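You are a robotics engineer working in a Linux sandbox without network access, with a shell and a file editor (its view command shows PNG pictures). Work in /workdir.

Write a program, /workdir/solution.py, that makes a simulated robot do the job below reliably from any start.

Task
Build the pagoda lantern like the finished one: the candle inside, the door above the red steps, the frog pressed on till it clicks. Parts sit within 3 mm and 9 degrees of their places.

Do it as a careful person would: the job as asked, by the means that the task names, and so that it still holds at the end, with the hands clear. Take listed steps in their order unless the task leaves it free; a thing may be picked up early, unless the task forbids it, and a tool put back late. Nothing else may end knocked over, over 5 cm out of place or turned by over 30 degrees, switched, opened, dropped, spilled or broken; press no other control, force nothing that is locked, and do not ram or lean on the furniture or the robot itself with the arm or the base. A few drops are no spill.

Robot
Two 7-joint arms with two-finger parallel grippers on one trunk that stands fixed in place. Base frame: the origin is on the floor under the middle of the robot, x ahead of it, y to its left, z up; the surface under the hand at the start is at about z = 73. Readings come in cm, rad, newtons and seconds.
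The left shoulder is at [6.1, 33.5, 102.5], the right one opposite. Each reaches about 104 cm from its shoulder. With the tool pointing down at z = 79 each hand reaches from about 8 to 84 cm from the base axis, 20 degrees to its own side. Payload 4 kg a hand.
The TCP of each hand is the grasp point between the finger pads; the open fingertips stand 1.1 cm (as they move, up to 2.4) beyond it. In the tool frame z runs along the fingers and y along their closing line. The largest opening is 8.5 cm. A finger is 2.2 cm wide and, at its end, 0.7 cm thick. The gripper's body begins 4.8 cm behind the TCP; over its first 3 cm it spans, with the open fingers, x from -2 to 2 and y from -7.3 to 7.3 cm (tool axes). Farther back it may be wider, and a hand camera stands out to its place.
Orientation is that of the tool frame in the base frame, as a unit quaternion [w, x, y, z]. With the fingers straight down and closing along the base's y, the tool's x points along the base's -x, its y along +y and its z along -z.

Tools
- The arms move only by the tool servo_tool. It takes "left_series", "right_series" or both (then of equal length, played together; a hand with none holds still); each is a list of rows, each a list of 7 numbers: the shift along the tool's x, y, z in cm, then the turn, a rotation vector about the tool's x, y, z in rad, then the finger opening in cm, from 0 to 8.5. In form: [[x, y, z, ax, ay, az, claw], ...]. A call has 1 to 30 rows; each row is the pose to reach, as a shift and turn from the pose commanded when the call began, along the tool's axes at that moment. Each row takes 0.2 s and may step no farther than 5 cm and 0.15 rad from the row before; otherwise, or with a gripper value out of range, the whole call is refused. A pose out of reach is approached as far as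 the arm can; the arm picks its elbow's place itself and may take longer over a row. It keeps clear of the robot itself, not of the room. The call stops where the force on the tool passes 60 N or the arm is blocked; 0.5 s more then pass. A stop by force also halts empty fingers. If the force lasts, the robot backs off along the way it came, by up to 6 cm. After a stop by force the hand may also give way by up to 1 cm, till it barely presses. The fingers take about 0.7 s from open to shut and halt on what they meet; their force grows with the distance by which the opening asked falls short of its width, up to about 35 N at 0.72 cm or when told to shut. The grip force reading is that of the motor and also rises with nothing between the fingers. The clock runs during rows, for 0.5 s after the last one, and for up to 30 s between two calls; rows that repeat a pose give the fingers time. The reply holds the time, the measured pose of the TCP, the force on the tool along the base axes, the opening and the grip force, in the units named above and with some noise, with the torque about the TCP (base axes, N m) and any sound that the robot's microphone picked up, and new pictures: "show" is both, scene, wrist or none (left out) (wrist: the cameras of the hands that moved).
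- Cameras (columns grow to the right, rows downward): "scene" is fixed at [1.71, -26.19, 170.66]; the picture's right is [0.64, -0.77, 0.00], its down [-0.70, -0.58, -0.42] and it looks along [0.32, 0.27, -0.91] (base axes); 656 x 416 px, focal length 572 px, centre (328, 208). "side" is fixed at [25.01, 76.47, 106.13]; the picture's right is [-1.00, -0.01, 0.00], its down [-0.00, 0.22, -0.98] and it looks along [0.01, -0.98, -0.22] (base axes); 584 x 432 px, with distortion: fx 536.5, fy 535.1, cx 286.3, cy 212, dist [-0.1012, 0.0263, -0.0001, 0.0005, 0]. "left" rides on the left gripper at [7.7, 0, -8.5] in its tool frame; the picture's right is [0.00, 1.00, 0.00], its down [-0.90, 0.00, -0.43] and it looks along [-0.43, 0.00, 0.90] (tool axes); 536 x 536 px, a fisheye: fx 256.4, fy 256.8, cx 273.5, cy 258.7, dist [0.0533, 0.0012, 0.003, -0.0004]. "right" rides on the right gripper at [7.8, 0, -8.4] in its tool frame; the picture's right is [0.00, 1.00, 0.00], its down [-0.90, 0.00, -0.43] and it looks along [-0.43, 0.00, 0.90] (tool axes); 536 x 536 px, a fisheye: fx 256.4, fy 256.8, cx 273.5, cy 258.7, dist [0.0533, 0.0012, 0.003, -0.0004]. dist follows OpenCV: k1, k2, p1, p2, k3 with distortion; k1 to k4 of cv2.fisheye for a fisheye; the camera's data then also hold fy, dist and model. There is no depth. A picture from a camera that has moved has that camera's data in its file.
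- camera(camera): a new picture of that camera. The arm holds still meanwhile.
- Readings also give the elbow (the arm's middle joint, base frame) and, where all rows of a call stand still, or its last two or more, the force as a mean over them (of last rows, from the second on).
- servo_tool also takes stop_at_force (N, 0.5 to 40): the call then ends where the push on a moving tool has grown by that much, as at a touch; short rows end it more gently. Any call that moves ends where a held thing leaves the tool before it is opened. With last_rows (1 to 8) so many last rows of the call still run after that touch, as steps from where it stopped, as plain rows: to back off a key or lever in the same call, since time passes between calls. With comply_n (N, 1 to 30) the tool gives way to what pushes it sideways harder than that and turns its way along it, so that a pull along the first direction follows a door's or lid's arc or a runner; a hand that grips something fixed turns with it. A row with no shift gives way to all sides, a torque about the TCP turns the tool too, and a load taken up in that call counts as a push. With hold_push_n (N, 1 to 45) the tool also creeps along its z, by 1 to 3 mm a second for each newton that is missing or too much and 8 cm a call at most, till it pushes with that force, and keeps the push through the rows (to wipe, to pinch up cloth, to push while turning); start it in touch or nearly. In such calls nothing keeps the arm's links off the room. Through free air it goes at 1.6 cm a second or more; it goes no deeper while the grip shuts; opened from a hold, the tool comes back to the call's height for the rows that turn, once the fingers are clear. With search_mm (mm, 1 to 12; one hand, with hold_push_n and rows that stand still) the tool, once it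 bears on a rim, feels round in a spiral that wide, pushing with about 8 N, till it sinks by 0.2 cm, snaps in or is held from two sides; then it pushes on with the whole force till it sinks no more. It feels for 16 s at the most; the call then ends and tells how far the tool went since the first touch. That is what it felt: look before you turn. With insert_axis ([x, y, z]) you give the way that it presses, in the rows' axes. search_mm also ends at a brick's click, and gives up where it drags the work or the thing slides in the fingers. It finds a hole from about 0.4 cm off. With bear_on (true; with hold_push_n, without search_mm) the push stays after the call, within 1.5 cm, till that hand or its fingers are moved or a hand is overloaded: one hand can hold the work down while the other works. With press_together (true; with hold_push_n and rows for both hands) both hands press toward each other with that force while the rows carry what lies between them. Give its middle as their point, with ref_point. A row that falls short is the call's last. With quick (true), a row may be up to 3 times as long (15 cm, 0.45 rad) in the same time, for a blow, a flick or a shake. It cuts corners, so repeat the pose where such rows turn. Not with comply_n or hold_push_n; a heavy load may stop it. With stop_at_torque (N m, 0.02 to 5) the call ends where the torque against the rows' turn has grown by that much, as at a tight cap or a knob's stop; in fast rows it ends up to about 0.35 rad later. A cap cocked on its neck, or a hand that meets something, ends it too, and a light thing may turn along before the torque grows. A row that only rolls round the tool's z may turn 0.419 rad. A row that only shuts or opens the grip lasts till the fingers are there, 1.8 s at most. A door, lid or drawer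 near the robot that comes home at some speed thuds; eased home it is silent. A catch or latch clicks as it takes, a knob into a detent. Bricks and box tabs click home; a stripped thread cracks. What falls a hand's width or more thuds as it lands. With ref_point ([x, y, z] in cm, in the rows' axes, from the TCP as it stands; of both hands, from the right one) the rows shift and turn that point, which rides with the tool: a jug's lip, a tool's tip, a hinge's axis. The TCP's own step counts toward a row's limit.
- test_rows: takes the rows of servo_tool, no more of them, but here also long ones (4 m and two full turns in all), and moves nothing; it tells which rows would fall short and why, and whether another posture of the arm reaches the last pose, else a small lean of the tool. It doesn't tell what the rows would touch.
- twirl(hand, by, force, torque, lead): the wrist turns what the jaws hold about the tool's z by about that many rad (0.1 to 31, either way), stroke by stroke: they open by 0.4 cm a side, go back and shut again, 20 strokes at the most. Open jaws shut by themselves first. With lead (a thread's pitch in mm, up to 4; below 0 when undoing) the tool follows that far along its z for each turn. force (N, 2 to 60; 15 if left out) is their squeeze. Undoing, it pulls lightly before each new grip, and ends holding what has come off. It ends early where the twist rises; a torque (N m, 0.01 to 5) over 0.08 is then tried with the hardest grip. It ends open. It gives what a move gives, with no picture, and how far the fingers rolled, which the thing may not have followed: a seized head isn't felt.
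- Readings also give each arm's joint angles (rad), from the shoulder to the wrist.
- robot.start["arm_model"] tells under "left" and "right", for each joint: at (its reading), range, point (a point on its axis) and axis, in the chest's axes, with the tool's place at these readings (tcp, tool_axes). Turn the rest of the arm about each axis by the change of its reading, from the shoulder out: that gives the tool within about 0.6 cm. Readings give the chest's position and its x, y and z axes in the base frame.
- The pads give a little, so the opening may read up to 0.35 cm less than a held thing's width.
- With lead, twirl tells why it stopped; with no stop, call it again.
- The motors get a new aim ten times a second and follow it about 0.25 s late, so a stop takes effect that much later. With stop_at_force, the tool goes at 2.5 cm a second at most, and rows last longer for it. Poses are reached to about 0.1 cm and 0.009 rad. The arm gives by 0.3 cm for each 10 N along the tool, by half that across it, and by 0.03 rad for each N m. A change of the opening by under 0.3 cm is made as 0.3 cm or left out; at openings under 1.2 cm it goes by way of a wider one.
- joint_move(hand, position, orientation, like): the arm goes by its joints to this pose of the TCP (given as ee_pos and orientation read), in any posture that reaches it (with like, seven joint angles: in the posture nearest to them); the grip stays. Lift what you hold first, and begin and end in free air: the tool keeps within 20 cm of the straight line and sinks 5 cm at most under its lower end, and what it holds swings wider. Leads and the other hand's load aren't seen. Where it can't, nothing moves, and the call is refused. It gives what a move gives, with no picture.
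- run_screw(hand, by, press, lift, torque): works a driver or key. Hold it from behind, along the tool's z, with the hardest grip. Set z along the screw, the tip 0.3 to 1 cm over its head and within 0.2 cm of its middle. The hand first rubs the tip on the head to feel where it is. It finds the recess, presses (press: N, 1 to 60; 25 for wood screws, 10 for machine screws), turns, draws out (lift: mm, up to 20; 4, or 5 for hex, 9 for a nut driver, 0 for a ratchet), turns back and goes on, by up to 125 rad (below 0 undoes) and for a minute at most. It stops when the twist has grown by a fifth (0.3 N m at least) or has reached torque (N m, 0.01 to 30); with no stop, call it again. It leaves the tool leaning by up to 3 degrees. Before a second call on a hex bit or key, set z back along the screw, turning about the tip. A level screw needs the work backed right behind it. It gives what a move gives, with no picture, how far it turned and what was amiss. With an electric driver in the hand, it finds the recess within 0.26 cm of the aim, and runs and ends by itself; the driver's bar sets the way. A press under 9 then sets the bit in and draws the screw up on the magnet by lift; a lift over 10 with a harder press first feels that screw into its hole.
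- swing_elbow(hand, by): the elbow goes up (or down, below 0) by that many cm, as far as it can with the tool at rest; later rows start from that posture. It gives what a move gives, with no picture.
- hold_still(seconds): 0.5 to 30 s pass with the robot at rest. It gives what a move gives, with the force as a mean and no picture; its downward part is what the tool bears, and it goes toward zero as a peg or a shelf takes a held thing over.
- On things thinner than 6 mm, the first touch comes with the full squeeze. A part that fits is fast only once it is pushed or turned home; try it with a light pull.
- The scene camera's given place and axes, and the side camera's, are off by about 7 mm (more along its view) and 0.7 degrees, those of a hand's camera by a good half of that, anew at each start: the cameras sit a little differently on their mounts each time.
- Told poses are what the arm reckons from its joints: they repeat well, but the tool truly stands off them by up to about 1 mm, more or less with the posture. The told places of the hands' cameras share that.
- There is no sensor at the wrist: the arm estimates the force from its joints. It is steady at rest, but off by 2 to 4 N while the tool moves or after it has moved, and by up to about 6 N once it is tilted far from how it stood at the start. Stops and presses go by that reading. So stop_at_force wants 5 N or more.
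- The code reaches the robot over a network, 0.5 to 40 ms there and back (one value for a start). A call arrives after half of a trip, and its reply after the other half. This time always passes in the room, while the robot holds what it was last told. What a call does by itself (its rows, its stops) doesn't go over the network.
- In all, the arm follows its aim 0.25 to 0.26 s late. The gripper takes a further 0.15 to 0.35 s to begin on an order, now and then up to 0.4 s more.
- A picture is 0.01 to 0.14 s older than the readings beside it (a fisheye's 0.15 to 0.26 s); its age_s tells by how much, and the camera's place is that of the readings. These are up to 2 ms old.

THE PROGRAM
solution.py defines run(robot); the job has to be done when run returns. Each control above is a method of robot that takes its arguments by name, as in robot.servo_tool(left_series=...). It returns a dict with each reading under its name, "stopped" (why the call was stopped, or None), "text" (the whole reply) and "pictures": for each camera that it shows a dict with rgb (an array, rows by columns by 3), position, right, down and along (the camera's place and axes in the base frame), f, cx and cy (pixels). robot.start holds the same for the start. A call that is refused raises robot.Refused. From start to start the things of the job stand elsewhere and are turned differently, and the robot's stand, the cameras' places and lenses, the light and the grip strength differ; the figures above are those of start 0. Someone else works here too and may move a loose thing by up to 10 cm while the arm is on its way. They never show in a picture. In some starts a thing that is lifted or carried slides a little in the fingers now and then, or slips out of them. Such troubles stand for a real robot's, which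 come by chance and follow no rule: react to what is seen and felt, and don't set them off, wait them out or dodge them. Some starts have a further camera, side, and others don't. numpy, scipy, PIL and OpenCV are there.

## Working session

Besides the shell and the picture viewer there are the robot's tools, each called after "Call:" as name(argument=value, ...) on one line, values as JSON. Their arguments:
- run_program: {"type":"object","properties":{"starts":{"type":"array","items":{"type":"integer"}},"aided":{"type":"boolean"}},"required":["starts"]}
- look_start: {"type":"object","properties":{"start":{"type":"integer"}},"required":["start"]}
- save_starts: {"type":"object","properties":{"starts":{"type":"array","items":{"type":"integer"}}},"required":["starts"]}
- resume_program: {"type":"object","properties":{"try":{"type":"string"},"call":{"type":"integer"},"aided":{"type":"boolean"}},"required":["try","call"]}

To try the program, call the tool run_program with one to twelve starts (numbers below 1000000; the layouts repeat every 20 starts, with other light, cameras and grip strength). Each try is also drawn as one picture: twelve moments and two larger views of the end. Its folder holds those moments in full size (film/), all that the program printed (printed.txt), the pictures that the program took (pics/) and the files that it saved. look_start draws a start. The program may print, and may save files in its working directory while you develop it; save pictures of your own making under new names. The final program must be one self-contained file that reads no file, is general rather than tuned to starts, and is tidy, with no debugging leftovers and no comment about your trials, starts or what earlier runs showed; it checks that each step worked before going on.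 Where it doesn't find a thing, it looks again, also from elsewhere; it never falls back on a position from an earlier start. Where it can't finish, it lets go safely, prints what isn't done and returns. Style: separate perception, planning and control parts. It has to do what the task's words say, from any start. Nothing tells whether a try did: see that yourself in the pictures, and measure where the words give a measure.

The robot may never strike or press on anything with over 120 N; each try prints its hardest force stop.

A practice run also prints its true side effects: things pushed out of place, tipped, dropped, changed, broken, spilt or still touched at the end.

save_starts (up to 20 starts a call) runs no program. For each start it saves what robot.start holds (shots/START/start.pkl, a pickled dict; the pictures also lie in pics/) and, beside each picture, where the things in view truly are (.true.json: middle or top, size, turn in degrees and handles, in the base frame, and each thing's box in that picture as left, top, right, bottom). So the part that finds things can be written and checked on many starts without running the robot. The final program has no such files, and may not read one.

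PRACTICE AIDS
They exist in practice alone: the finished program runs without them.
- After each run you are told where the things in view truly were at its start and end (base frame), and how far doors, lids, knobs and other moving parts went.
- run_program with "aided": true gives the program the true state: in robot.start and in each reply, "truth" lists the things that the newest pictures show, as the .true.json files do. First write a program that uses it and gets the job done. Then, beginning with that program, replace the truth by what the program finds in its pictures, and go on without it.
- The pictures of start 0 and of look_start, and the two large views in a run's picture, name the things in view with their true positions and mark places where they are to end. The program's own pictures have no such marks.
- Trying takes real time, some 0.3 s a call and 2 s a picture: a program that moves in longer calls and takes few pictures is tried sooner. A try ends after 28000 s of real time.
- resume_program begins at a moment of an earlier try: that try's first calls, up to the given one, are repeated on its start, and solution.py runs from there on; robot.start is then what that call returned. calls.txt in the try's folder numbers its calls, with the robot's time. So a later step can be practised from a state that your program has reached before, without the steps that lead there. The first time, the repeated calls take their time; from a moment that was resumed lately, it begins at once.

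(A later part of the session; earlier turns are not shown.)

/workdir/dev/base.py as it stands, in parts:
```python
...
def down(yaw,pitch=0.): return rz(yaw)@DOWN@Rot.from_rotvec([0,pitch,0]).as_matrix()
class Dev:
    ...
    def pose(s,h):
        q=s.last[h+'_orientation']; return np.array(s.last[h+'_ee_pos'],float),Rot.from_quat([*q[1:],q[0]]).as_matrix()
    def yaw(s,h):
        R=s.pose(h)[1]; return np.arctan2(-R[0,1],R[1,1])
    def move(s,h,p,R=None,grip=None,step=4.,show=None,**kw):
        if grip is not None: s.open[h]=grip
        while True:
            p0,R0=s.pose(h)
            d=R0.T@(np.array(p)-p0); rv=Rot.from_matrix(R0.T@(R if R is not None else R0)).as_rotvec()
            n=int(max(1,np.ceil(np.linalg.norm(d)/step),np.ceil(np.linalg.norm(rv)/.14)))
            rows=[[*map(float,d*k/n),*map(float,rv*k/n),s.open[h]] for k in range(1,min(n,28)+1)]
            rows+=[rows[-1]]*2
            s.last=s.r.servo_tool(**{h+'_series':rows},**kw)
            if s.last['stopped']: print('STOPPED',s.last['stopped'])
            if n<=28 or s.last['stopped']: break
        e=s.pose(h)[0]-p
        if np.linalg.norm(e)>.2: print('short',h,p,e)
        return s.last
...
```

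View /workdir/pics/m.png

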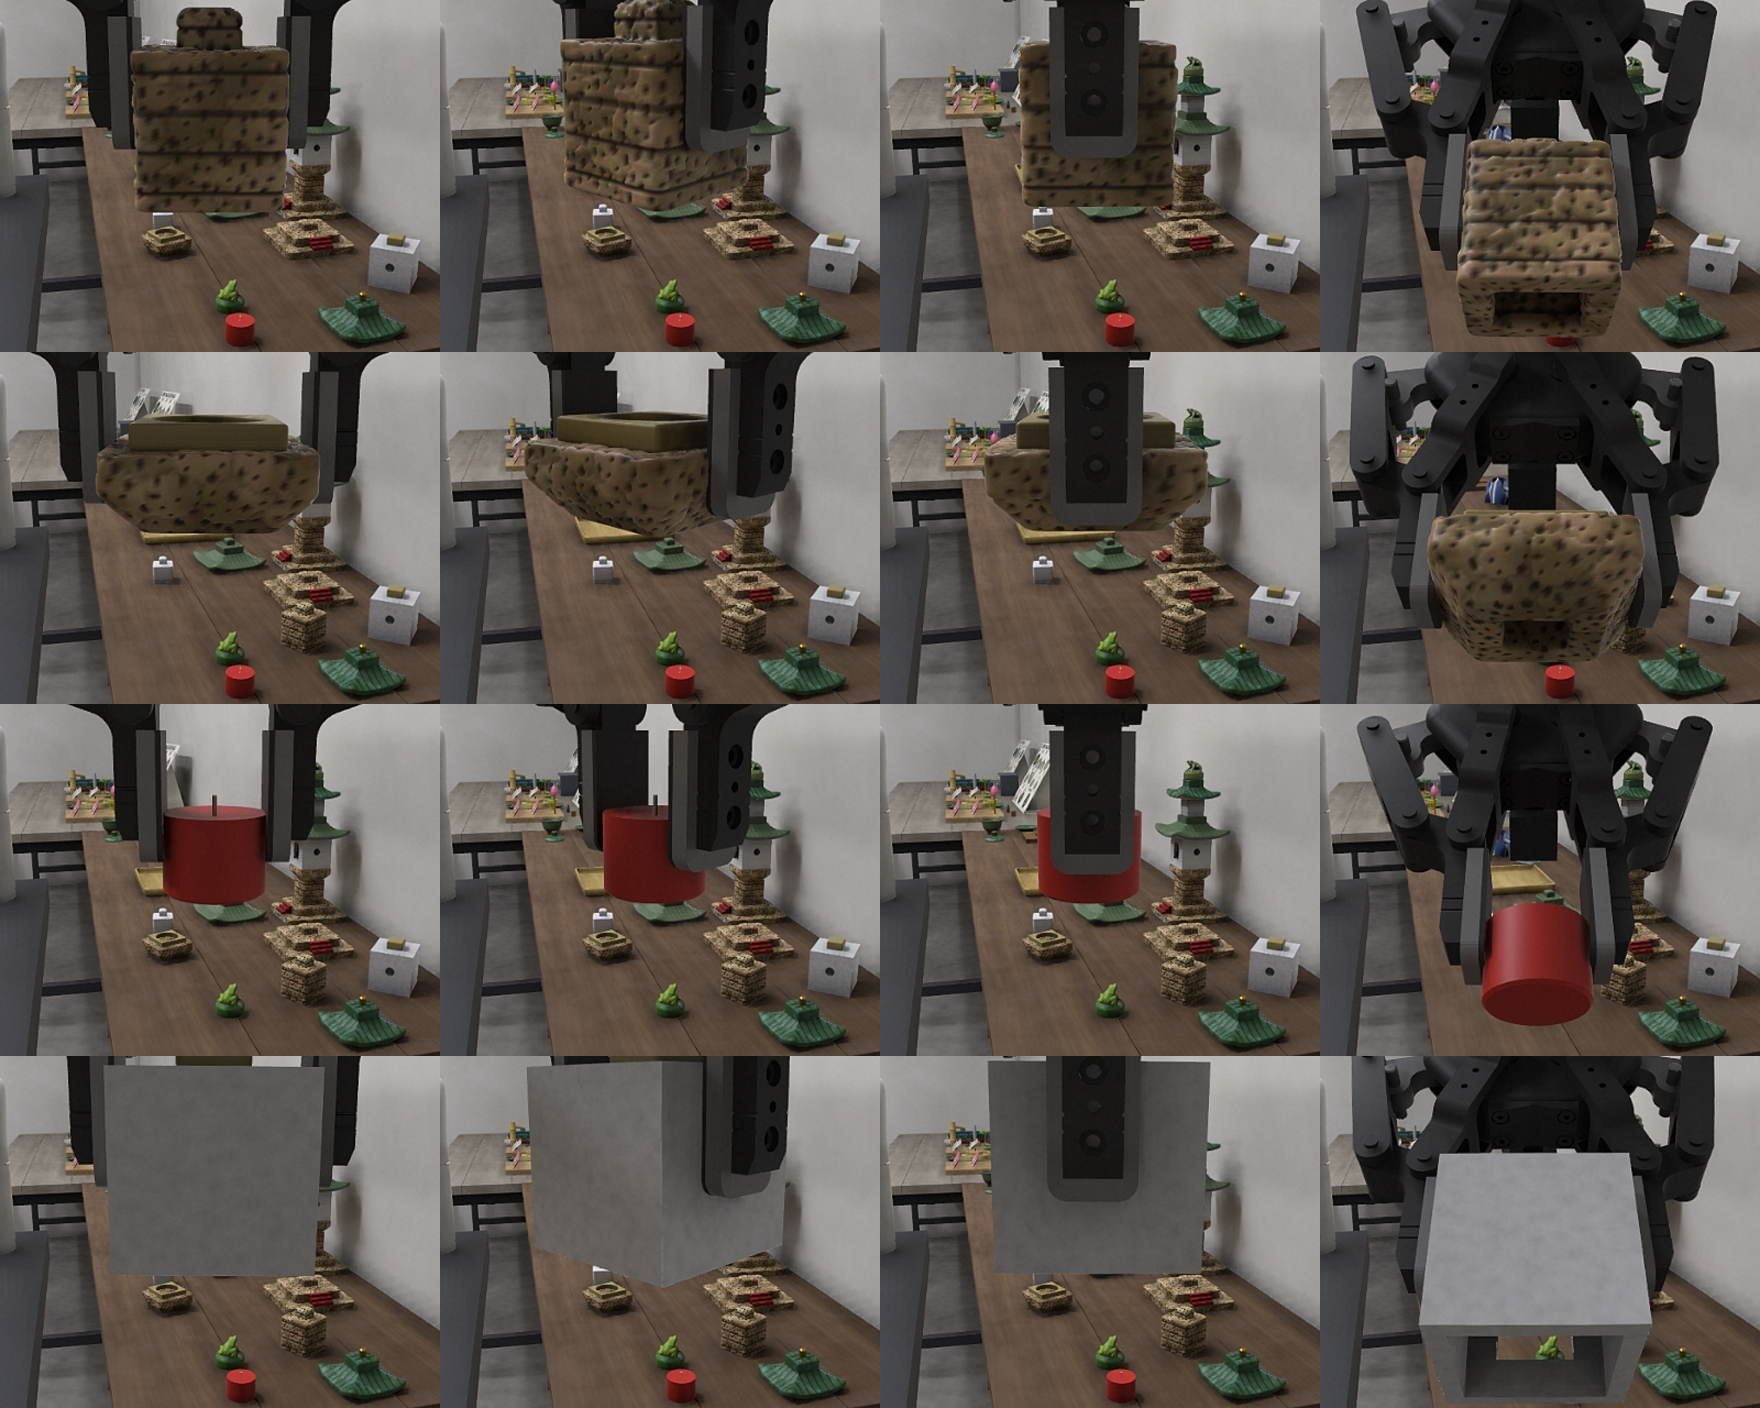

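View /workdir/pics/m2.png

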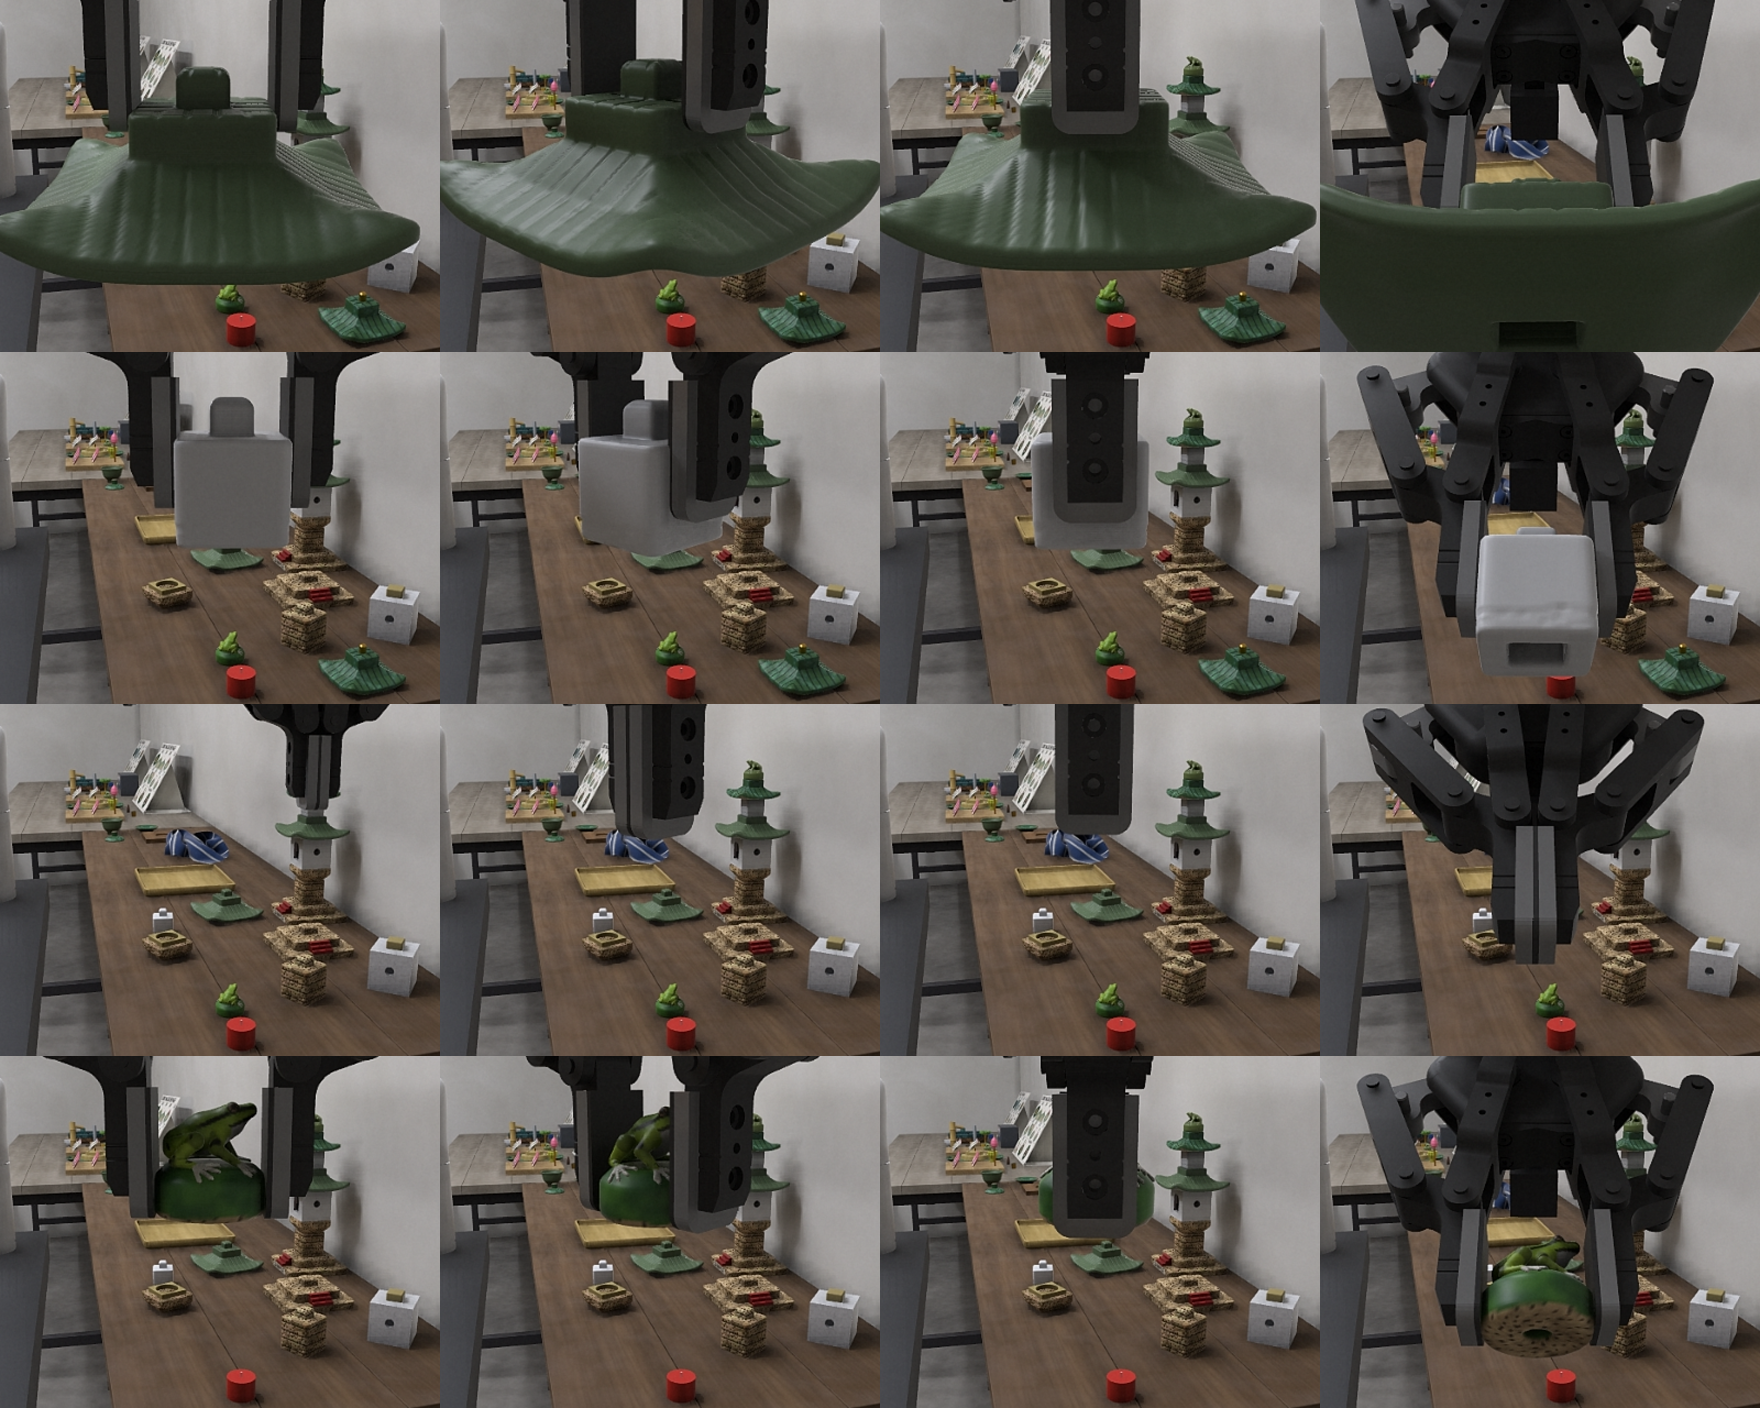

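View /workdir/pics/m3.png

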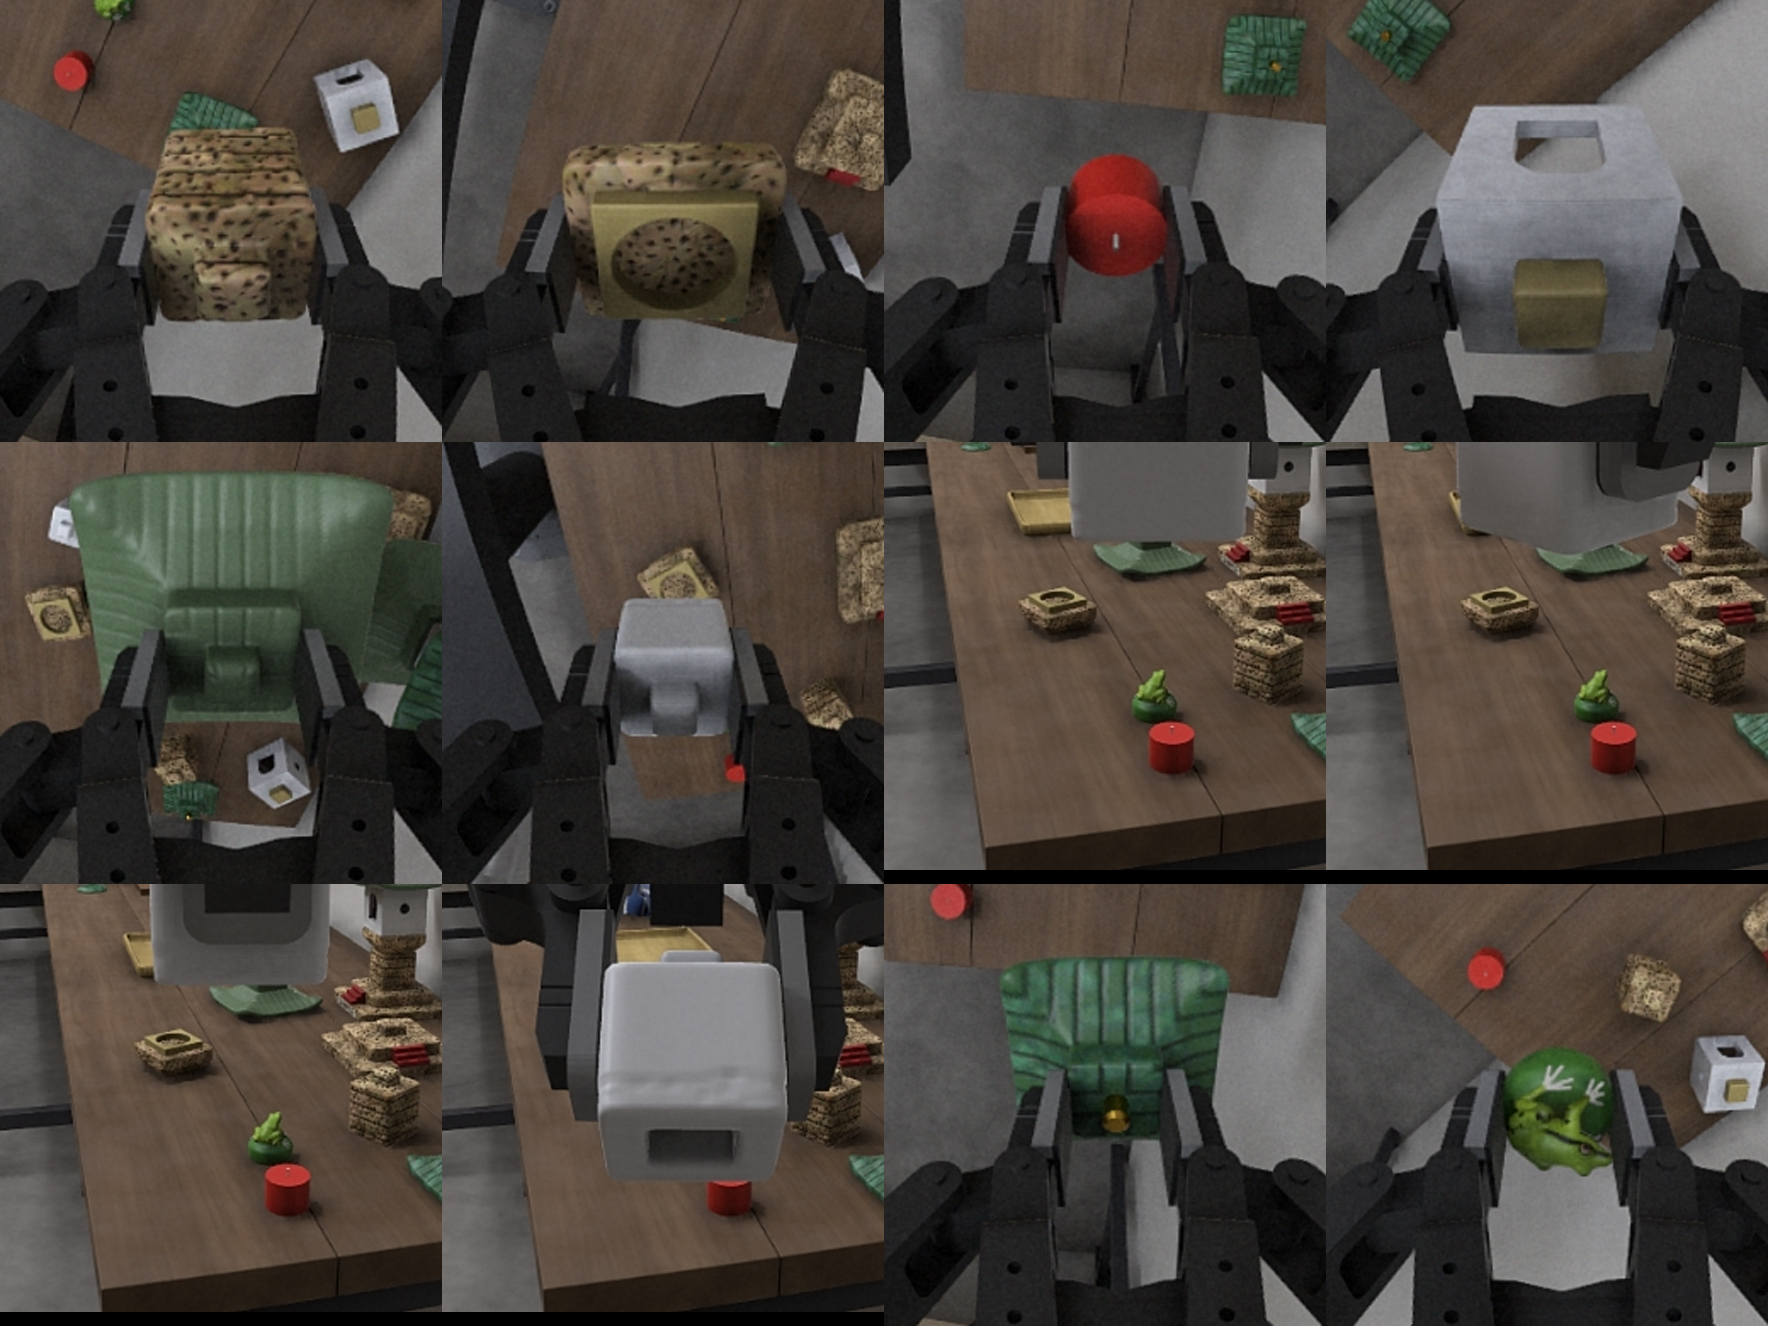

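```bash
cd /workdir; python3 -c "
import pickle, numpy as np
S=pickle.load(open('runs/004_start4/shots.pkl','rb'))
for s in S:
    n=s['tag']
    for p in ('pre ','grip ','up '):
        if n.startswith(p): n=n[len(p):]
    if 'roof' not in n and not s['tag'].startswith('pre'):
      for t in s['truth']:
        if t['name']==n: print(s['tag'][-12:],s['hand'],((np.array(t['centre'])-s['pose'][0])@s['pose'][1]).round(2),t['tilt'],round((t['yaw']-np.degrees(np.arctan2(-s['pose'][1][0,1],s['pose'][1][1,1])))%90))
"; sed -n 88,135p runs/004_start4/calls.txt | tr '\n' ';'
```

```text
ntern column right [0.06 0.14 0.94] 0 1
ntern column right [0.13 0.04 1.  ] 0 1
ntern column side [ 0.05 -0.03  1.01] 0 1
ntern column side [ 0.08 -0.02  0.94] 0 1
ntern column side [0.11 0.1  0.96] 1 1
ntern column side [-0.03  0.1   0.98] 50 2
antern floor right [0.03 0.12 1.03] 0 90
antern floor right [-0.01  0.09  1.07] 0 90
antern floor side [-0.02  0.1   1.06] 0 1
antern floor side [-0.01  0.13  1.03] 0 0
antern floor side [0.07 0.08 1.03] 0 1
antern floor side [-0.08  0.11  1.02] 50 0
p red candle right [-0.11  0.12  2.21] 0 0
p red candle right [-0.15  0.08  2.14] 0 80
red candle side [-0.17  0.04  2.22] 0 80
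red candle side [-0.1  -0.    2.21] 0 80
red candle side [-0.04  0.1   2.17] 0 81
red candle side [-0.11  0.06  2.19] 50 75
tern chamber right [0.12 0.1  0.74] 0 0
tern chamber right [ 0.11 -0.01  0.77] 0 90
tern chamber side [0.07 0.01 0.85] 0 0
tern chamber side [0.14 0.05 0.82] 0 0
tern chamber side [0.15 0.05 0.84] 0 0
tern chamber side [0.1  0.08 0.84] 50 1
ntern storey right [0.01 0.13 1.24] 0 0
ntern storey right [-0.02  0.09  1.22] 0 0
ntern storey side [-0.11  0.03  1.21] 0 0
ntern storey side [-0.18  0.06  1.23] 0 0
ntern storey side [-0.09  0.1   1.26] 0 0
ntern storey side [-0.17  0.11  1.23] 50 0
 frog finial right [-0.03  0.05  1.04] 0 90
 frog finial right [0.01 0.1  0.72] 0 90
frog finial side [-0.04  0.04  0.71] 1 90
frog finial side [0.03 0.08 0.72] 0 0
frog finial side [0.11 0.05 0.66] 1 0
frog finial side [0.02 0.06 0.63] 50 0
88 136.8 s servo_tool;89 138.2 s servo_tool;90 139.8 s servo_tool;91 142.1 s servo_tool;92 145.0 s servo_tool;93 147.2 s servo_tool;94 147.2 s camera;95 148.3 s servo_tool;96 149.7 s servo_tool;97 151.5 s servo_tool;98 151.5 s camera;99 153.7 s servo_tool;100 153.7 s camera;101 159.1 s servo_tool;102 159.1 s camera;103 161.3 s servo_tool;104 161.3 s camera;105 163.4 s servo_tool;106 163.5 s camera;107 167.0 s servo_tool;108 167.1 s camera;109 172.4 s servo_tool;110 173.8 s servo_tool;111 177.1 s servo_tool;112 178.8 s servo_tool;113 181.0 s servo_tool;114 182.8 s servo_tool;115 184.7 s servo_tool;116 184.8 s camera;117 186.1 s servo_tool;118 187.4 s servo_tool;119 188.7 s servo_tool;120 188.8 s camera;121 191.1 s servo_tool;122 191.1 s camera;123 195.9 s servo_tool;124 195.9 s camera;125 198.0 s servo_tool;126 198.1 s camera;127 200.2 s servo_tool;128 200.2 s camera;129 203.8 s servo_tool;130 203.8 s camera;131 208.6 s servo_tool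;132 210.9 s servo_tool;133 212.1 s servo_tool;134 213.2 s servo_tool;135 215.6 s servo_tool;
```

```bash
cd /workdir; cat > solution.py <<'E'
import sys; sys.path.insert(0,'/workdir/dev')
from base import *
def ext(w): return 1.1+np.sqrt(5.75**2-(w/2-.55)**2)-4.4
P=[('lantern column',4.2,1.5),('lantern floor',5.8,.4),('red candle',3.1,.8),('lantern chamber',5.4,2.0),('large lantern roof',4.0,2.45),('upper lantern storey',3.2,.5),('small lantern roof',2.8,2.15),('frog finial',3.4,.2)]
def run(robot):
    d=Dev(robot)
    T0={t['name']:t for t in robot.start['truth']}
    rad=np.radians
    d.move('left',[*d.pose('left')[0][:2],110],down(0))
    d.move('left',[35,50,110],down(rad(60)))
    d.move('right',[*d.pose('right')[0][:2],110],down(0))
    d.move('right',[35,-45,110],down(rad(-60)))
    def truth(name):
        for t in d.last['truth']:
            if t['name']==name: return t
    for name,w,tip in P:
      h='right' if T0[name]['centre'][1]<3 else 'left'
      for rep in range(3):
        t=truth(name) or T0[name]; c=t['centre']
        if t['tilt']>5 or c[2]<70: print('skip',t); break
        if np.hypot(c[0]-T0[name]['centre'][0],c[1]-T0[name]['centre'][1])>.5 and rep==0: print('MOVED before',name,c,T0[name]['centre'])
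        y=(t['yaw']+80)%90-80 if h=='right' else (t['yaw']+20)%90-20
        if rep==0: d.move(h,[c[0],c[1],106],down(rad(y)),grip=min(8.5,w+2))
        d.move(h,[c[0],c[1],84],down(rad(y)),grip=min(8.5,w+2))
        t2=truth(name) or t
        if np.hypot(c[0]-t2['centre'][0],c[1]-t2['centre'][1])>.3: print('MOVED',name,t,t2); continue
        z=73+tip+ext(w)
        d.move(h,[c[0],c[1],z+1],down(rad(y)))
        d.move(h,[c[0],c[1],z],down(rad(y)),stop_at_force=6)
        d.last=robot.servo_tool(**{h+'_series':[[0,0,0,0,0,0,0]]}); d.open[h]=0
        def off():
            t=truth(name); p,R=d.pose(h)
            if t is None: return None
            return np.r_[(np.array(t['centre'])-p)@R,t['tilt'],(t['yaw']-np.degrees(d.yaw(h))+45)%90-45]
        o=off(); print(name,h,'t',d.last['t'],'z',d.pose(h)[0][2]-z,d.last[h+'_grip_width'],d.last[h+'_grip_force'],d.last[h+'_ft_force'])
        u=np.array([40,-5])-c[:2]; u=u/np.linalg.norm(u)*8
        lost=False
        for k,(p,dy) in enumerate((([c[0],c[1],z+3],0),([c[0],c[1],z+9],0),([c[0]+u[0],c[1]+u[1],z+9],-20 if h=='right' else 20),([c[0],c[1],z+9],0),([c[0],c[1],z+1],0))):
            d.move(h,p,down(rad(y+dy))); o2=off()
            if d.last['stopped']:
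                lost=True; print('   LOST leg',k,d.last['t'],d.pose(h)[0]-[c[0],c[1],z],d.last['text'].split('\n')[0][:150],[l for l in d.last['text'].split('\n') if 'sound' in l or 'hear' in l]); d.last=robot.hold_still(seconds=1); print('   ',truth(name)); break
            if o is not None and o2 is not None and (abs(o2-o)>[.2,.2,.2,1.5,2.5]).any(): print('   slide leg',k,(o2-o).round(2))
            o=o2
        if not lost:
            d.move(h,[c[0],c[1],z-.6],down(rad(y)),stop_at_force=6)
        d.last=robot.servo_tool(**{h+'_series':[[0,0,0,0,0,0,min(8.5,w+2)]]}); d.open[h]=min(8.5,w+2)
        d.move(h,[*d.pose(h)[0][:2],86],down(rad(y)))
      d.move(h,[*d.pose(h)[0][:2],106]); d.move(h,[35,50 if h=='left' else -45,110])
E
sed -i "s/if s.last\['stopped'\]: print('STOPPED',s.last\['stopped'\])/if s.last['stopped'] and 'as was asked' not in s.last['stopped']: print('STOPPED',s.last['stopped'][:90])/; s/if np.linalg.norm(e)>.2: print/if np.linalg.norm(e)>.6 and not s.last['stopped']: print/" dev/base.py
```

```text
(no output)
```

Call:
run_program(starts=[4,24,5,6], aided=true)

```text
start 4: the program ran to its end; ended at 472 s after 316 calls; force stops 0; side effects: none; picture: runs/005_start4/film.png
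truly, at the start (base frame, cm): lantern plinth middle [56.4, -3.1, 74.8], turned 2.0 degrees; lantern column middle [49.3, -18.9, 75.7], turned 118.0 degrees; lantern floor middle [34.9, -0.9, 74.5], turned 21.0 degrees; red candle middle [38.4, -28.1, 74.2], turned 96.0 degrees; lantern chamber middle [62.2, -18.8, 76.2], turned -132.0 degrees; large lantern roof middle [49.0, 15.6, 75.3], turned -79.0 degrees; upper lantern storey middle [35.9, 9.0, 75.0], turned -9.0 degrees; small lantern roof middle [52.4, -28.7, 75.1], turned -84.0 degrees; frog finial middle [39.3, -20.8, 74.6], turned 136.0 degrees; finished pagoda lantern middle [62.7, 12.0, 86.9], turned -90.0 degrees; bamboo tray middle [45.0, 39.5, 73.9], turned -90.0 degrees
truly, at the end (base frame, cm): lantern plinth middle [56.4, -3.1, 74.8], turned 2.0 degrees; lantern column middle [49.4, -18.7, 75.7], turned 119.0 degrees; lantern floor middle [35.1, -1.1, 74.5], turned 21.0 degrees; red candle middle [38.4, -28.1, 74.2], turned 96.0 degrees; lantern chamber middle [62.3, -18.4, 76.2], turned -131.0 degrees; large lantern roof middle [49.2, 15.4, 75.3], turned -79.0 degrees; upper lantern storey middle [35.9, 8.9, 75.0], turned -9.0 degrees; small lantern roof middle [52.4, -28.7, 75.1], turned -84.0 degrees; frog finial middle [39.7, -20.5, 74.6], turned 136.0 degrees; bamboo tray middle [45.0, 39.5, 73.9], turned -90.0 degrees
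lantern column right t 17.1 z 0.06285272003714226 4.2 31.5 [0.6, -0.3, 0.6]
lantern column right t 33.6 z -0.0071472799628509165 4.24 31.2 [0.7, 1.8, -0.3]
lantern column right t 50.3 z 0.04285272003714624 4.2 31.4 [-0.1, 0.8, 0.6]
lantern floor right t 75.6 z 0.09214329463921445 5.8 31.7 [0.6, 0.9, 0.9]
   slide leg 2 [-0.18 -0.04  0.41  0.   -1.12]
lantern floor right t 92.3 z 0.04214329463921729 5.76 31.4 [-0.2, 0.3, 0.3]
lantern floor right t 109.0 z -0.017856705360784986 5.76 31.3 [0.9, 1.2, -0.2]
red candle right t 134.9 z 0.04762417354693582 3.08 31.9 [0.0, 0.1, 1.8]
red candle right t 151.3 z -0.03237582645306247 3.08 32.5 [-0.1, 0.1, 1.1]
red candle right t 168.0 z 0.00762417354694378 3.08 31.9 [0.4, 0.0, 0.0]
lantern chamber right t 192.7 z 0.06708334961064111 5.4 31.5 [0.2, 1.0, 0.8]
   slide leg 3 [-0.02  0.01  0.58  0.   -0.32]
lantern chamber right t 209.2 z -0.03291665038935321 5.4 31.8 [1.6, -0.1, 0.3]
lantern chamber right t 225.7 z 0.03708334961063997 5.4 31.9 [-0.2, 0.5, 0.8]
   slide leg 1 [ 0.02 -0.1   0.29  0.   -0.  ]
large lantern roof left t 251.1 z 0.015828902702580194 4.0 32.1 [-0.1, 1.3, 0.4]
large lantern roof left t 267.5 z -0.0041710972974300375 4.0 31.3 [0.0, -1.4, -1.5]
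   slide leg 2 [ 0.1  -0.07  0.3   0.    0.51]
large lantern roof left t 283.2 z 0.015828902702580194 4.0 32.5 [-0.6, 0.7, -2.4]
   slide leg 4 [0.01 0.02 0.37 0.   0.58]
upper lantern storey left t 309.2 z -0.03331761004103839 3.19 31.5 [0.1, 0.8, 0.9]
upper lantern storey left t 325.4 z 0.036682389958969 3.19 31.5 [0.9, 0.8, -0.7]
   slide leg 1 [0.05 0.   0.26 0.   0.46]
upper lantern storey left t 341.4 z 0.02668238995896388 3.19 31.7 [0.0, 0.3, -1.2]
small lantern roof right t 366.7 z 0.07317311675481619 2.81 32.2 [0.5, 0.6, -0.1]
small lantern roof right t 382.9 z -0.01682688324518722 2.81 31.9 [-0.1, 0.8, 1.1]
small lantern roof right t 399.6 z 0.03317311675480994 2.81 31.6 [1.1, 0.2, 1.3]
frog finial right t 423.7 z 0.06617359159868386 3.36 31.2 [-1.1, 0.9, 1.1]
   slide leg 0 [-0.08 -0.04 -0.27  1.   -0.  ]
   slide leg 2 [ 0.04 -0.   -0.41  0.   -0.2 ]
frog finial right t 440.4 z -0.013826408401314438 3.36 31.8 [0.1, 1.1, 0.5]
frog finial right t 457.0 z -0.023826408401305343 3.36 31.1 [0.4, 1.0, -0.7]

start 24: the program ran to its end; ended at 462 s after 313 calls; force stops 0; side effects: none; picture: runs/005_start24/film.png
truly, at the start (base frame, cm): lantern plinth middle [56.4, -3.1, 74.8], turned 2.0 degrees; lantern column middle [49.3, -18.9, 75.7], turned 118.0 degrees; lantern floor middle [34.9, -0.9, 74.5], turned 21.0 degrees; red candle middle [38.4, -28.1, 74.2], turned 96.0 degrees; lantern chamber middle [62.2, -18.8, 76.2], turned -132.0 degrees; large lantern roof middle [49.0, 15.6, 75.3], turned -79.0 degrees; upper lantern storey middle [35.9, 9.0, 75.0], turned -9.0 degrees; small lantern roof middle [52.4, -28.7, 75.1], turned -84.0 degrees; frog finial middle [39.3, -20.8, 74.6], turned 136.0 degrees; finished pagoda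 lantern middle [62.7, 12.0, 86.9], turned -90.0 degrees
truly, at the end (base frame, cm): lantern plinth middle [56.4, -3.1, 74.8], turned 2.0 degrees; lantern column middle [49.0, -18.9, 75.7], turned 117.0 degrees; lantern floor middle [36.2, 1.8, 74.5], turned 23.0 degrees; red candle middle [38.4, -28.1, 74.2], turned 97.0 degrees; lantern chamber middle [62.2, -18.8, 76.2], turned -132.0 degrees; large lantern roof middle [49.1, 15.6, 75.3], turned -80.0 degrees; upper lantern storey middle [36.1, 8.9, 75.0], turned -9.0 degrees; small lantern roof middle [52.5, -28.8, 75.1], turned -84.0 degrees; frog finial middle [39.2, -20.9, 74.6], turned 136.0 degrees; bamboo tray middle [45.0, 39.5, 73.9], turned -90.0 degrees
lantern column right t 17.3 z 0.04285272003714624 4.22 24.1 [1.1, 2.3, 0.0]
lantern column right t 34.1 z 0.02285272003715022 4.22 24.4 [1.6, -0.4, 0.2]
lantern column right t 50.6 z 0.012852720037145104 4.22 23.8 [2.6, 1.2, -1.5]
lantern floor right t 75.7 z -0.03785670536078101 5.78 24.0 [-0.4, 0.6, -0.5]
STOPPED stopped in row 4 (right hand): the held thing left the tool; the commanded pose is now the
   LOST leg 1 78.4 [0.04       0.01       8.99214329] t: 78.4 []
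    {'name': 'lantern floor', 'centre': [36.2, 1.9, 74.5], 'size': [5.8, 5.8, 3.0], 'yaw': 23.0, 'tilt': 0, 'foot_top_z': [73.0, 76.0]}
lantern floor right t 88.2 z -0.06785670536078214 5.78 23.7 [-1.2, 1.4, -0.5]
   slide leg 4 [ 0.05 -0.02  0.55  0.    0.1 ]
lantern floor right t 104.0 z 0.03214329463921217 5.81 23.4 [0.4, -0.1, 0.5]
   slide leg 1 [-0.03  0.03  0.46 -1.    0.52]
red candle right t 128.6 z 0.00762417354694378 3.08 23.9 [-1.0, 1.5, 0.4]
red candle right t 144.3 z 0.0276241735469398 3.08 23.6 [-0.2, 0.1, -0.8]
red candle right t 160.9 z 0.07762417354693696 3.08 23.8 [0.4, 0.5, -0.9]
lantern chamber right t 185.6 z 0.03708334961063997 5.4 24.4 [-0.4, 0.9, 0.9]
lantern chamber right t 202.0 z 0.007083349610653045 5.4 23.7 [0.0, 1.9, -1.1]
   slide leg 2 [ 0.01 -0.04  0.62 -1.   -0.46]
lantern chamber right t 218.0 z 0.0570833496106502 5.4 24.0 [0.3, -0.2, -0.6]
large lantern roof left t 243.2 z -0.0041710972974300375 3.99 24.0 [-0.9, -1.2, -2.1]
large lantern roof left t 259.5 z 0.0258289027025711 3.99 24.1 [-2.2, 0.4, 0.9]
large lantern roof left t 275.9 z 0.005828902702575078 3.99 23.2 [-1.8, -0.4, -0.7]
upper lantern storey left t 301.6 z 0.06668238995897013 3.19 23.9 [-0.5, -0.9, -0.9]
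upper lantern storey left t 318.0 z -0.0433176100410293 3.19 24.2 [-1.8, -0.5, -2.2]
   slide leg 2 [ 0.05  0.08  0.39  1.   -0.08]
upper lantern storey left t 333.9 z 0.00668238995896786 3.19 23.2 [-2.5, 0.7, -2.6]
   slide leg 3 [ 0.06 -0.02  0.23  1.    0.08]
small lantern roof right t 358.4 z 0.013173116754813918 2.81 23.9 [-0.6, 1.1, 0.3]
small lantern roof right t 374.6 z 0.03317311675480994 2.81 23.1 [0.0, 1.0, -1.1]
small lantern roof right t 390.6 z 0.023173116754819034 2.81 23.6 [0.2, 0.3, 0.2]
   slide leg 4 [ 0.07  0.01  0.46 -1.   -0.  ]
frog finial right t 414.4 z -0.0038264084013093225 3.34 23.7 [1.0, 0.7, 0.4]
frog finial right t 430.8 z 0.07617359159868897 3.34 24.4 [-0.3, -0.3, 0.9]
frog finial right t 447.1 z -0.013826408401314438 3.34 23.3 [0.3, -0.8, -1.0]

start 5: the program ran to its end; ended at 466 s after 314 calls; force stops 1, the hardest at 77 N; side effects: none; picture: runs/005_start5/film.png
truly, at the start (base frame, cm): lantern plinth middle [54.8, 5.8, 74.8], turned 28.0 degrees; lantern column middle [39.3, 12.0, 75.7], turned -108.0 degrees; lantern floor middle [25.4, 21.6, 74.5], turned -140.0 degrees; red candle middle [26.4, -20.0, 74.2], turned 118.0 degrees; lantern chamber middle [31.6, -12.1, 76.2], turned -148.0 degrees; large lantern roof middle [44.5, 22.9, 75.3], turned -101.0 degrees; upper lantern storey middle [26.3, 1.9, 75.0], turned -139.0 degrees; small lantern roof middle [54.1, -16.4, 75.1], turned -124.0 degrees; frog finial middle [36.5, 2.4, 74.6], turned 35.0 degrees; finished pagoda lantern middle [57.7, 22.0, 86.9], turned -90.0 degrees; bamboo tray middle [40.0, 49.5, 73.9], turned -90.0 degrees
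truly, at the end (base frame, cm): lantern plinth middle [54.8, 5.8, 74.8], turned 28.0 degrees; lantern column middle [39.3, 11.9, 75.7], turned -108.0 degrees; lantern floor middle [25.0, 13.4, 74.5], turned -149.0 degrees; red candle middle [26.5, -20.0, 74.2], turned 118.0 degrees; lantern chamber middle [32.1, -11.6, 76.2], turned -148.0 degrees; large lantern roof middle [46.5, 28.3, 75.3], turned -102.0 degrees; upper lantern storey middle [26.2, 1.9, 75.0], turned -139.0 degrees; small lantern roof middle [54.1, -16.1, 75.1], turned -124.0 degrees; frog finial middle [36.5, 2.3, 74.6], turned 36.0 degrees; bamboo tray middle [40.0, 49.5, 73.9], turned -90.0 degrees; finished pagoda lantern middle [57.7, 22.0, 86.9], turned -90.0 degrees
tool; the commanded pose is now the 
   LOST leg 2 110.6 [ 3.9        -6.99        8.86214329] t: 110.6 []
    {'name': 'lantern floor', 'centre': [25.0, 13.4, 74.5], 'size': [5.8, 5.8, 3.0], 'yaw': -149.0, 'tilt': 0, 'foot_top_z': [73.0, 76.0]}
red candle right t 129.1 z -0.052375826453058494 3.08 29.8 [-1.1, -0.7, -0.9]
red candle right t 145.2 z 0.05762417354694094 3.08 30.0 [-1.2, -1.2, -1.8]
red candle right t 161.9 z -0.03237582645306247 3.08 29.7 [-1.1, -1.5, -0.6]
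lantern chamber right t 186.3 z 0.07708334961064622 5.4 29.7 [0.2, -1.1, -1.2]
   slide leg 0 [ 0.05 -0.06  0.69  1.    0.  ]
lantern chamber right t 202.1 z 0.04708334961064509 5.4 30.0 [-0.5, 0.4, -0.6]
   slide leg 2 [-0.01  0.03  0.51  0.   -0.33]
lantern chamber right t 218.3 z -0.002916650389352071 5.4 30.2 [-0.7, -1.1, 0.0]
short right [31.6, -12.0, np.float64(80.03291665038935)] [0.06       0.03       0.69708335]
   slide leg 0 [0.05 0.49 3.41 7.   0.2 ]
short right [31.6, -12.0, np.float64(86.03291665038935)] [ 0.02        0.04       -0.67291665]
STOPPED stopped in row 5 (right hand): the force on the tool passed its limit at 77 N (the reading
   LOST leg 4 225.9 [0.12       0.11       3.56708335] t: 225.9 []
    {'name': 'lantern chamber', 'centre': [32.3, -11.5, 76.5], 'size': [5.4, 5.4, 6.5], 'yaw': -148.0, 'tilt': 5, 'foot_top_z': [73.0, 79.9]}
MOVED before large lantern roof [46.4, 28.3, 75.3] [44.5, 22.9, 75.3]
large lantern roof left t 243.9 z 0.0258289027025711 4.01 30.0 [2.0, 0.1, -0.2]
large lantern roof left t 260.2 z 0.005828902702575078 4.01 29.9 [-0.3, -1.3, 1.7]
large lantern roof left t 276.5 z -0.014171097297420943 4.01 29.4 [-1.3, 1.9, 0.1]
upper lantern storey right t 300.9 z 0.016682389958972976 3.19 30.2 [-0.8, -1.8, -1.4]
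upper lantern storey right t 317.6 z -0.023317610041033277 3.19 30.3 [-0.1, -1.6, -1.6]
upper lantern storey right t 333.7 z 0.04668238995897411 3.19 29.5 [-0.7, -0.9, -0.5]
   slide leg 3 [0.03 0.06 0.24 1.   0.21]
small lantern roof right t 358.7 z 0.0031731167548230133 2.79 29.3 [-1.6, -0.9, -1.8]
   slide leg 2 [ 0.06 -0.03  0.35  1.    0.29]
small lantern roof right t 375.1 z 0.013173116754813918 2.79 29.6 [-0.9, -2.1, -1.8]
small lantern roof right t 391.4 z 0.043173116754815055 2.79 29.7 [-1.3, -0.2, -1.5]
frog finial right t 417.0 z -0.013826408401314438 3.4 29.6 [-0.2, -0.7, -1.6]
frog finial right t 433.5 z 0.05617359159869295 3.4 29.7 [-0.8, -0.6, -1.0]
frog finial right t 450.2 z -0.013826408401314438 3.4 29.4 [0.2, -1.8, -1.6]

start 6: the program ran to its end; ended at 442 s after 289 calls; force stops 0; side effects: none; picture: runs/005_start6/film.png
truly, at the start (base frame, cm): lantern plinth middle [51.8, -11.0, 74.8], turned 14.0 degrees; lantern column middle [36.2, -15.5, 75.7], turned -53.0 degrees; lantern floor middle [39.5, -5.0, 74.5], turned 83.0 degrees; red candle middle [30.0, -7.7, 74.2], turned -162.0 degrees; lantern chamber middle [26.7, -21.5, 76.2], turned -7.0 degrees; large lantern roof middle [36.6, 11.4, 75.3], turned -97.0 degrees; upper lantern storey middle [25.0, 13.6, 75.0], turned -119.0 degrees; small lantern roof middle [37.7, -26.4, 75.1], turned -72.0 degrees; frog finial middle [24.4, -2.9, 74.6], turned 7.0 degrees; finished pagoda lantern middle [57.7, 12.0, 86.9], turned -90.0 degrees; bamboo tray middle [40.0, 39.5, 73.9], turned -90.0 degrees
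truly, at the end (base frame, cm): lantern plinth middle [51.8, -11.0, 74.8], turned 14.0 degrees; lantern column middle [36.3, -15.4, 75.7], turned -53.0 degrees; lantern floor middle [39.5, -4.9, 74.5], turned 83.0 degrees; red candle middle [30.1, -7.7, 74.2], turned -162.0 degrees; lantern chamber middle [26.8, -21.4, 76.2], turned -7.0 degrees; large lantern roof middle [36.7, 11.3, 75.3], turned -97.0 degrees; upper lantern storey middle [27.1, 9.3, 74.6], turned -34.0 degrees; small lantern roof middle [37.6, -26.4, 75.1], turned -72.0 degrees; frog finial middle [24.6, -3.0, 74.6], turned 7.0 degrees; bamboo tray middle [40.0, 39.5, 73.9], turned -90.0 degrees
lantern column right t 18.2 z 0.04285272003714624 4.2 34.4 [-0.6, 0.9, 0.7]
lantern column right t 34.9 z -0.03714727996285205 4.2 34.1 [-0.4, 2.4, 0.6]
lantern column right t 51.5 z 0.02285272003715022 4.2 34.5 [0.8, 1.1, 3.0]
lantern floor right t 77.1 z 0.0021432946392110352 5.75 34.3 [1.8, 1.0, 0.5]
lantern floor right t 93.8 z 0.04214329463921729 5.8 34.8 [1.6, 0.2, 2.9]
lantern floor right t 110.3 z -0.03785670536078101 5.75 34.6 [0.4, 0.4, 2.2]
   slide leg 4 [0.07 0.06 0.36 1.   0.11]
red candle right t 135.9 z 0.0276241735469398 3.08 35.2 [-1.3, 1.7, 0.5]
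red candle right t 152.3 z -0.002375826453061336 3.08 34.8 [0.2, 1.2, 2.3]
red candle right t 168.9 z 0.017624173546948896 3.08 34.7 [1.0, -0.4, 1.4]
lantern chamber right t 194.6 z -0.002916650389352071 5.35 34.7 [0.6, 0.9, 3.2]
   slide leg 4 [-0.   -0.04  0.4   0.    0.23]
lantern chamber right t 211.2 z 0.027083349610649066 5.35 34.6 [-0.3, 0.3, 2.4]
lantern chamber right t 228.4 z -0.042916650389358324 5.35 35.4 [0.6, 0.0, 1.1]
large lantern roof left t 254.2 z 0.055828902702572236 4.0 34.9 [0.8, -1.4, 0.3]
large lantern roof left t 270.2 z 0.06582890270257735 4.0 34.3 [-0.2, -0.5, 1.6]
large lantern roof left t 286.7 z 0.035828902702576215 4.0 34.2 [-0.8, 0.5, 0.0]
upper lantern storey left t 313.4 z 0.07668238995897525 3.2 35.1 [0.5, -1.5, 0.4]
STOPPED stopped in row 4 (left hand): the held thing left the tool; the commanded pose is now the 
   LOST leg 1 315.9 [ 0.05       -0.08        8.96668239] t: 315.9 []
    {'name': 'upper lantern storey', 'centre': [27.1, 9.3, 74.6], 'size': [3.2, 3.2, 4.1], 'yaw': -34.0, 'tilt': 90, 'foot_top_z': [73.0, 76.2]}
skip {'name': 'upper lantern storey', 'centre': [27.1, 9.3, 74.6], 'size': [3.2, 3.2, 4.1], 'yaw': -34.0, 'tilt': 90, 'foot_top_z': [73.0, 76.2]}
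small lantern roof right t 334.4 z 0.07317311675481619 2.8 34.8 [1.5, -1.8, 0.6]
small lantern roof right t 350.9 z -0.01682688324518722 2.8 34.5 [-0.8, 1.0, 0.3]
small lantern roof right t 367.5 z 0.06317311675481108 2.8 34.9 [2.5, 1.1, -0.3]
frog finial right t 392.4 z -0.0038264084013093225 3.35 34.2 [0.3, 0.1, 1.4]
frog finial right t 408.8 z 0.05617359159869295 3.35 35.4 [-0.8, 1.1, 2.9]
frog finial right t 425.6 z -0.05382640840130648 3.35 34.7 [0.3, -0.3, 1.6]
```

```bash
cd /workdir; head -14 runs/005_start5/printed.txt | cut -c1-220; grep -h -A3 "LOST" runs/005*/printed.txt | grep -i "sound\|thud"
```

```text
lantern column left t 17.5 z 0.04285272003714624 4.2 29.5 [-1.9, 0.1, 0.6]
   slide leg 3 [-0.04 -0.03  0.54  0.    0.6 ]
lantern column left t 34.0 z 0.032852720037141125 4.2 29.5 [-0.5, -0.7, 1.8]
lantern column left t 50.4 z 0.07285272003714738 4.2 29.7 [-1.1, -0.5, 1.5]
short left [25.4, 21.6, np.float64(76.34785670536078)] [ 0.14       -0.09        2.01214329]
short left [25.4, 21.6, np.float64(75.34785670536078)] [ 0.32       -0.17        2.10214329]
lantern floor left t 75.7 z 2.202143294639214 4.16 29.4 [-1.5, 0.0, 3.8]
short left [25.4, 21.6, np.float64(76.34785670536078)] [ 0.12       -0.01        2.63214329]
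short left [25.4, 21.6, np.float64(74.74785670536079)] [ 0.23       -0.18        3.21214329]
short left [25.4, 21.5, np.float64(76.34785670536078)] [ 0.15       -0.06        1.98214329]
short left [25.4, 21.5, np.float64(75.34785670536078)] [ 0.3        -0.19        2.08214329]
lantern floor left t 91.1 z 2.192143294639223 4.16 30.2 [-0.5, -0.1, 1.3]
short left [25.4, 21.5, np.float64(76.34785670536078)] [ 0.18       -0.16        1.83214329]
short left [25.4, 21.5, np.float64(74.74785670536079)] [ 0.26       -0.24        2.93214329]
```

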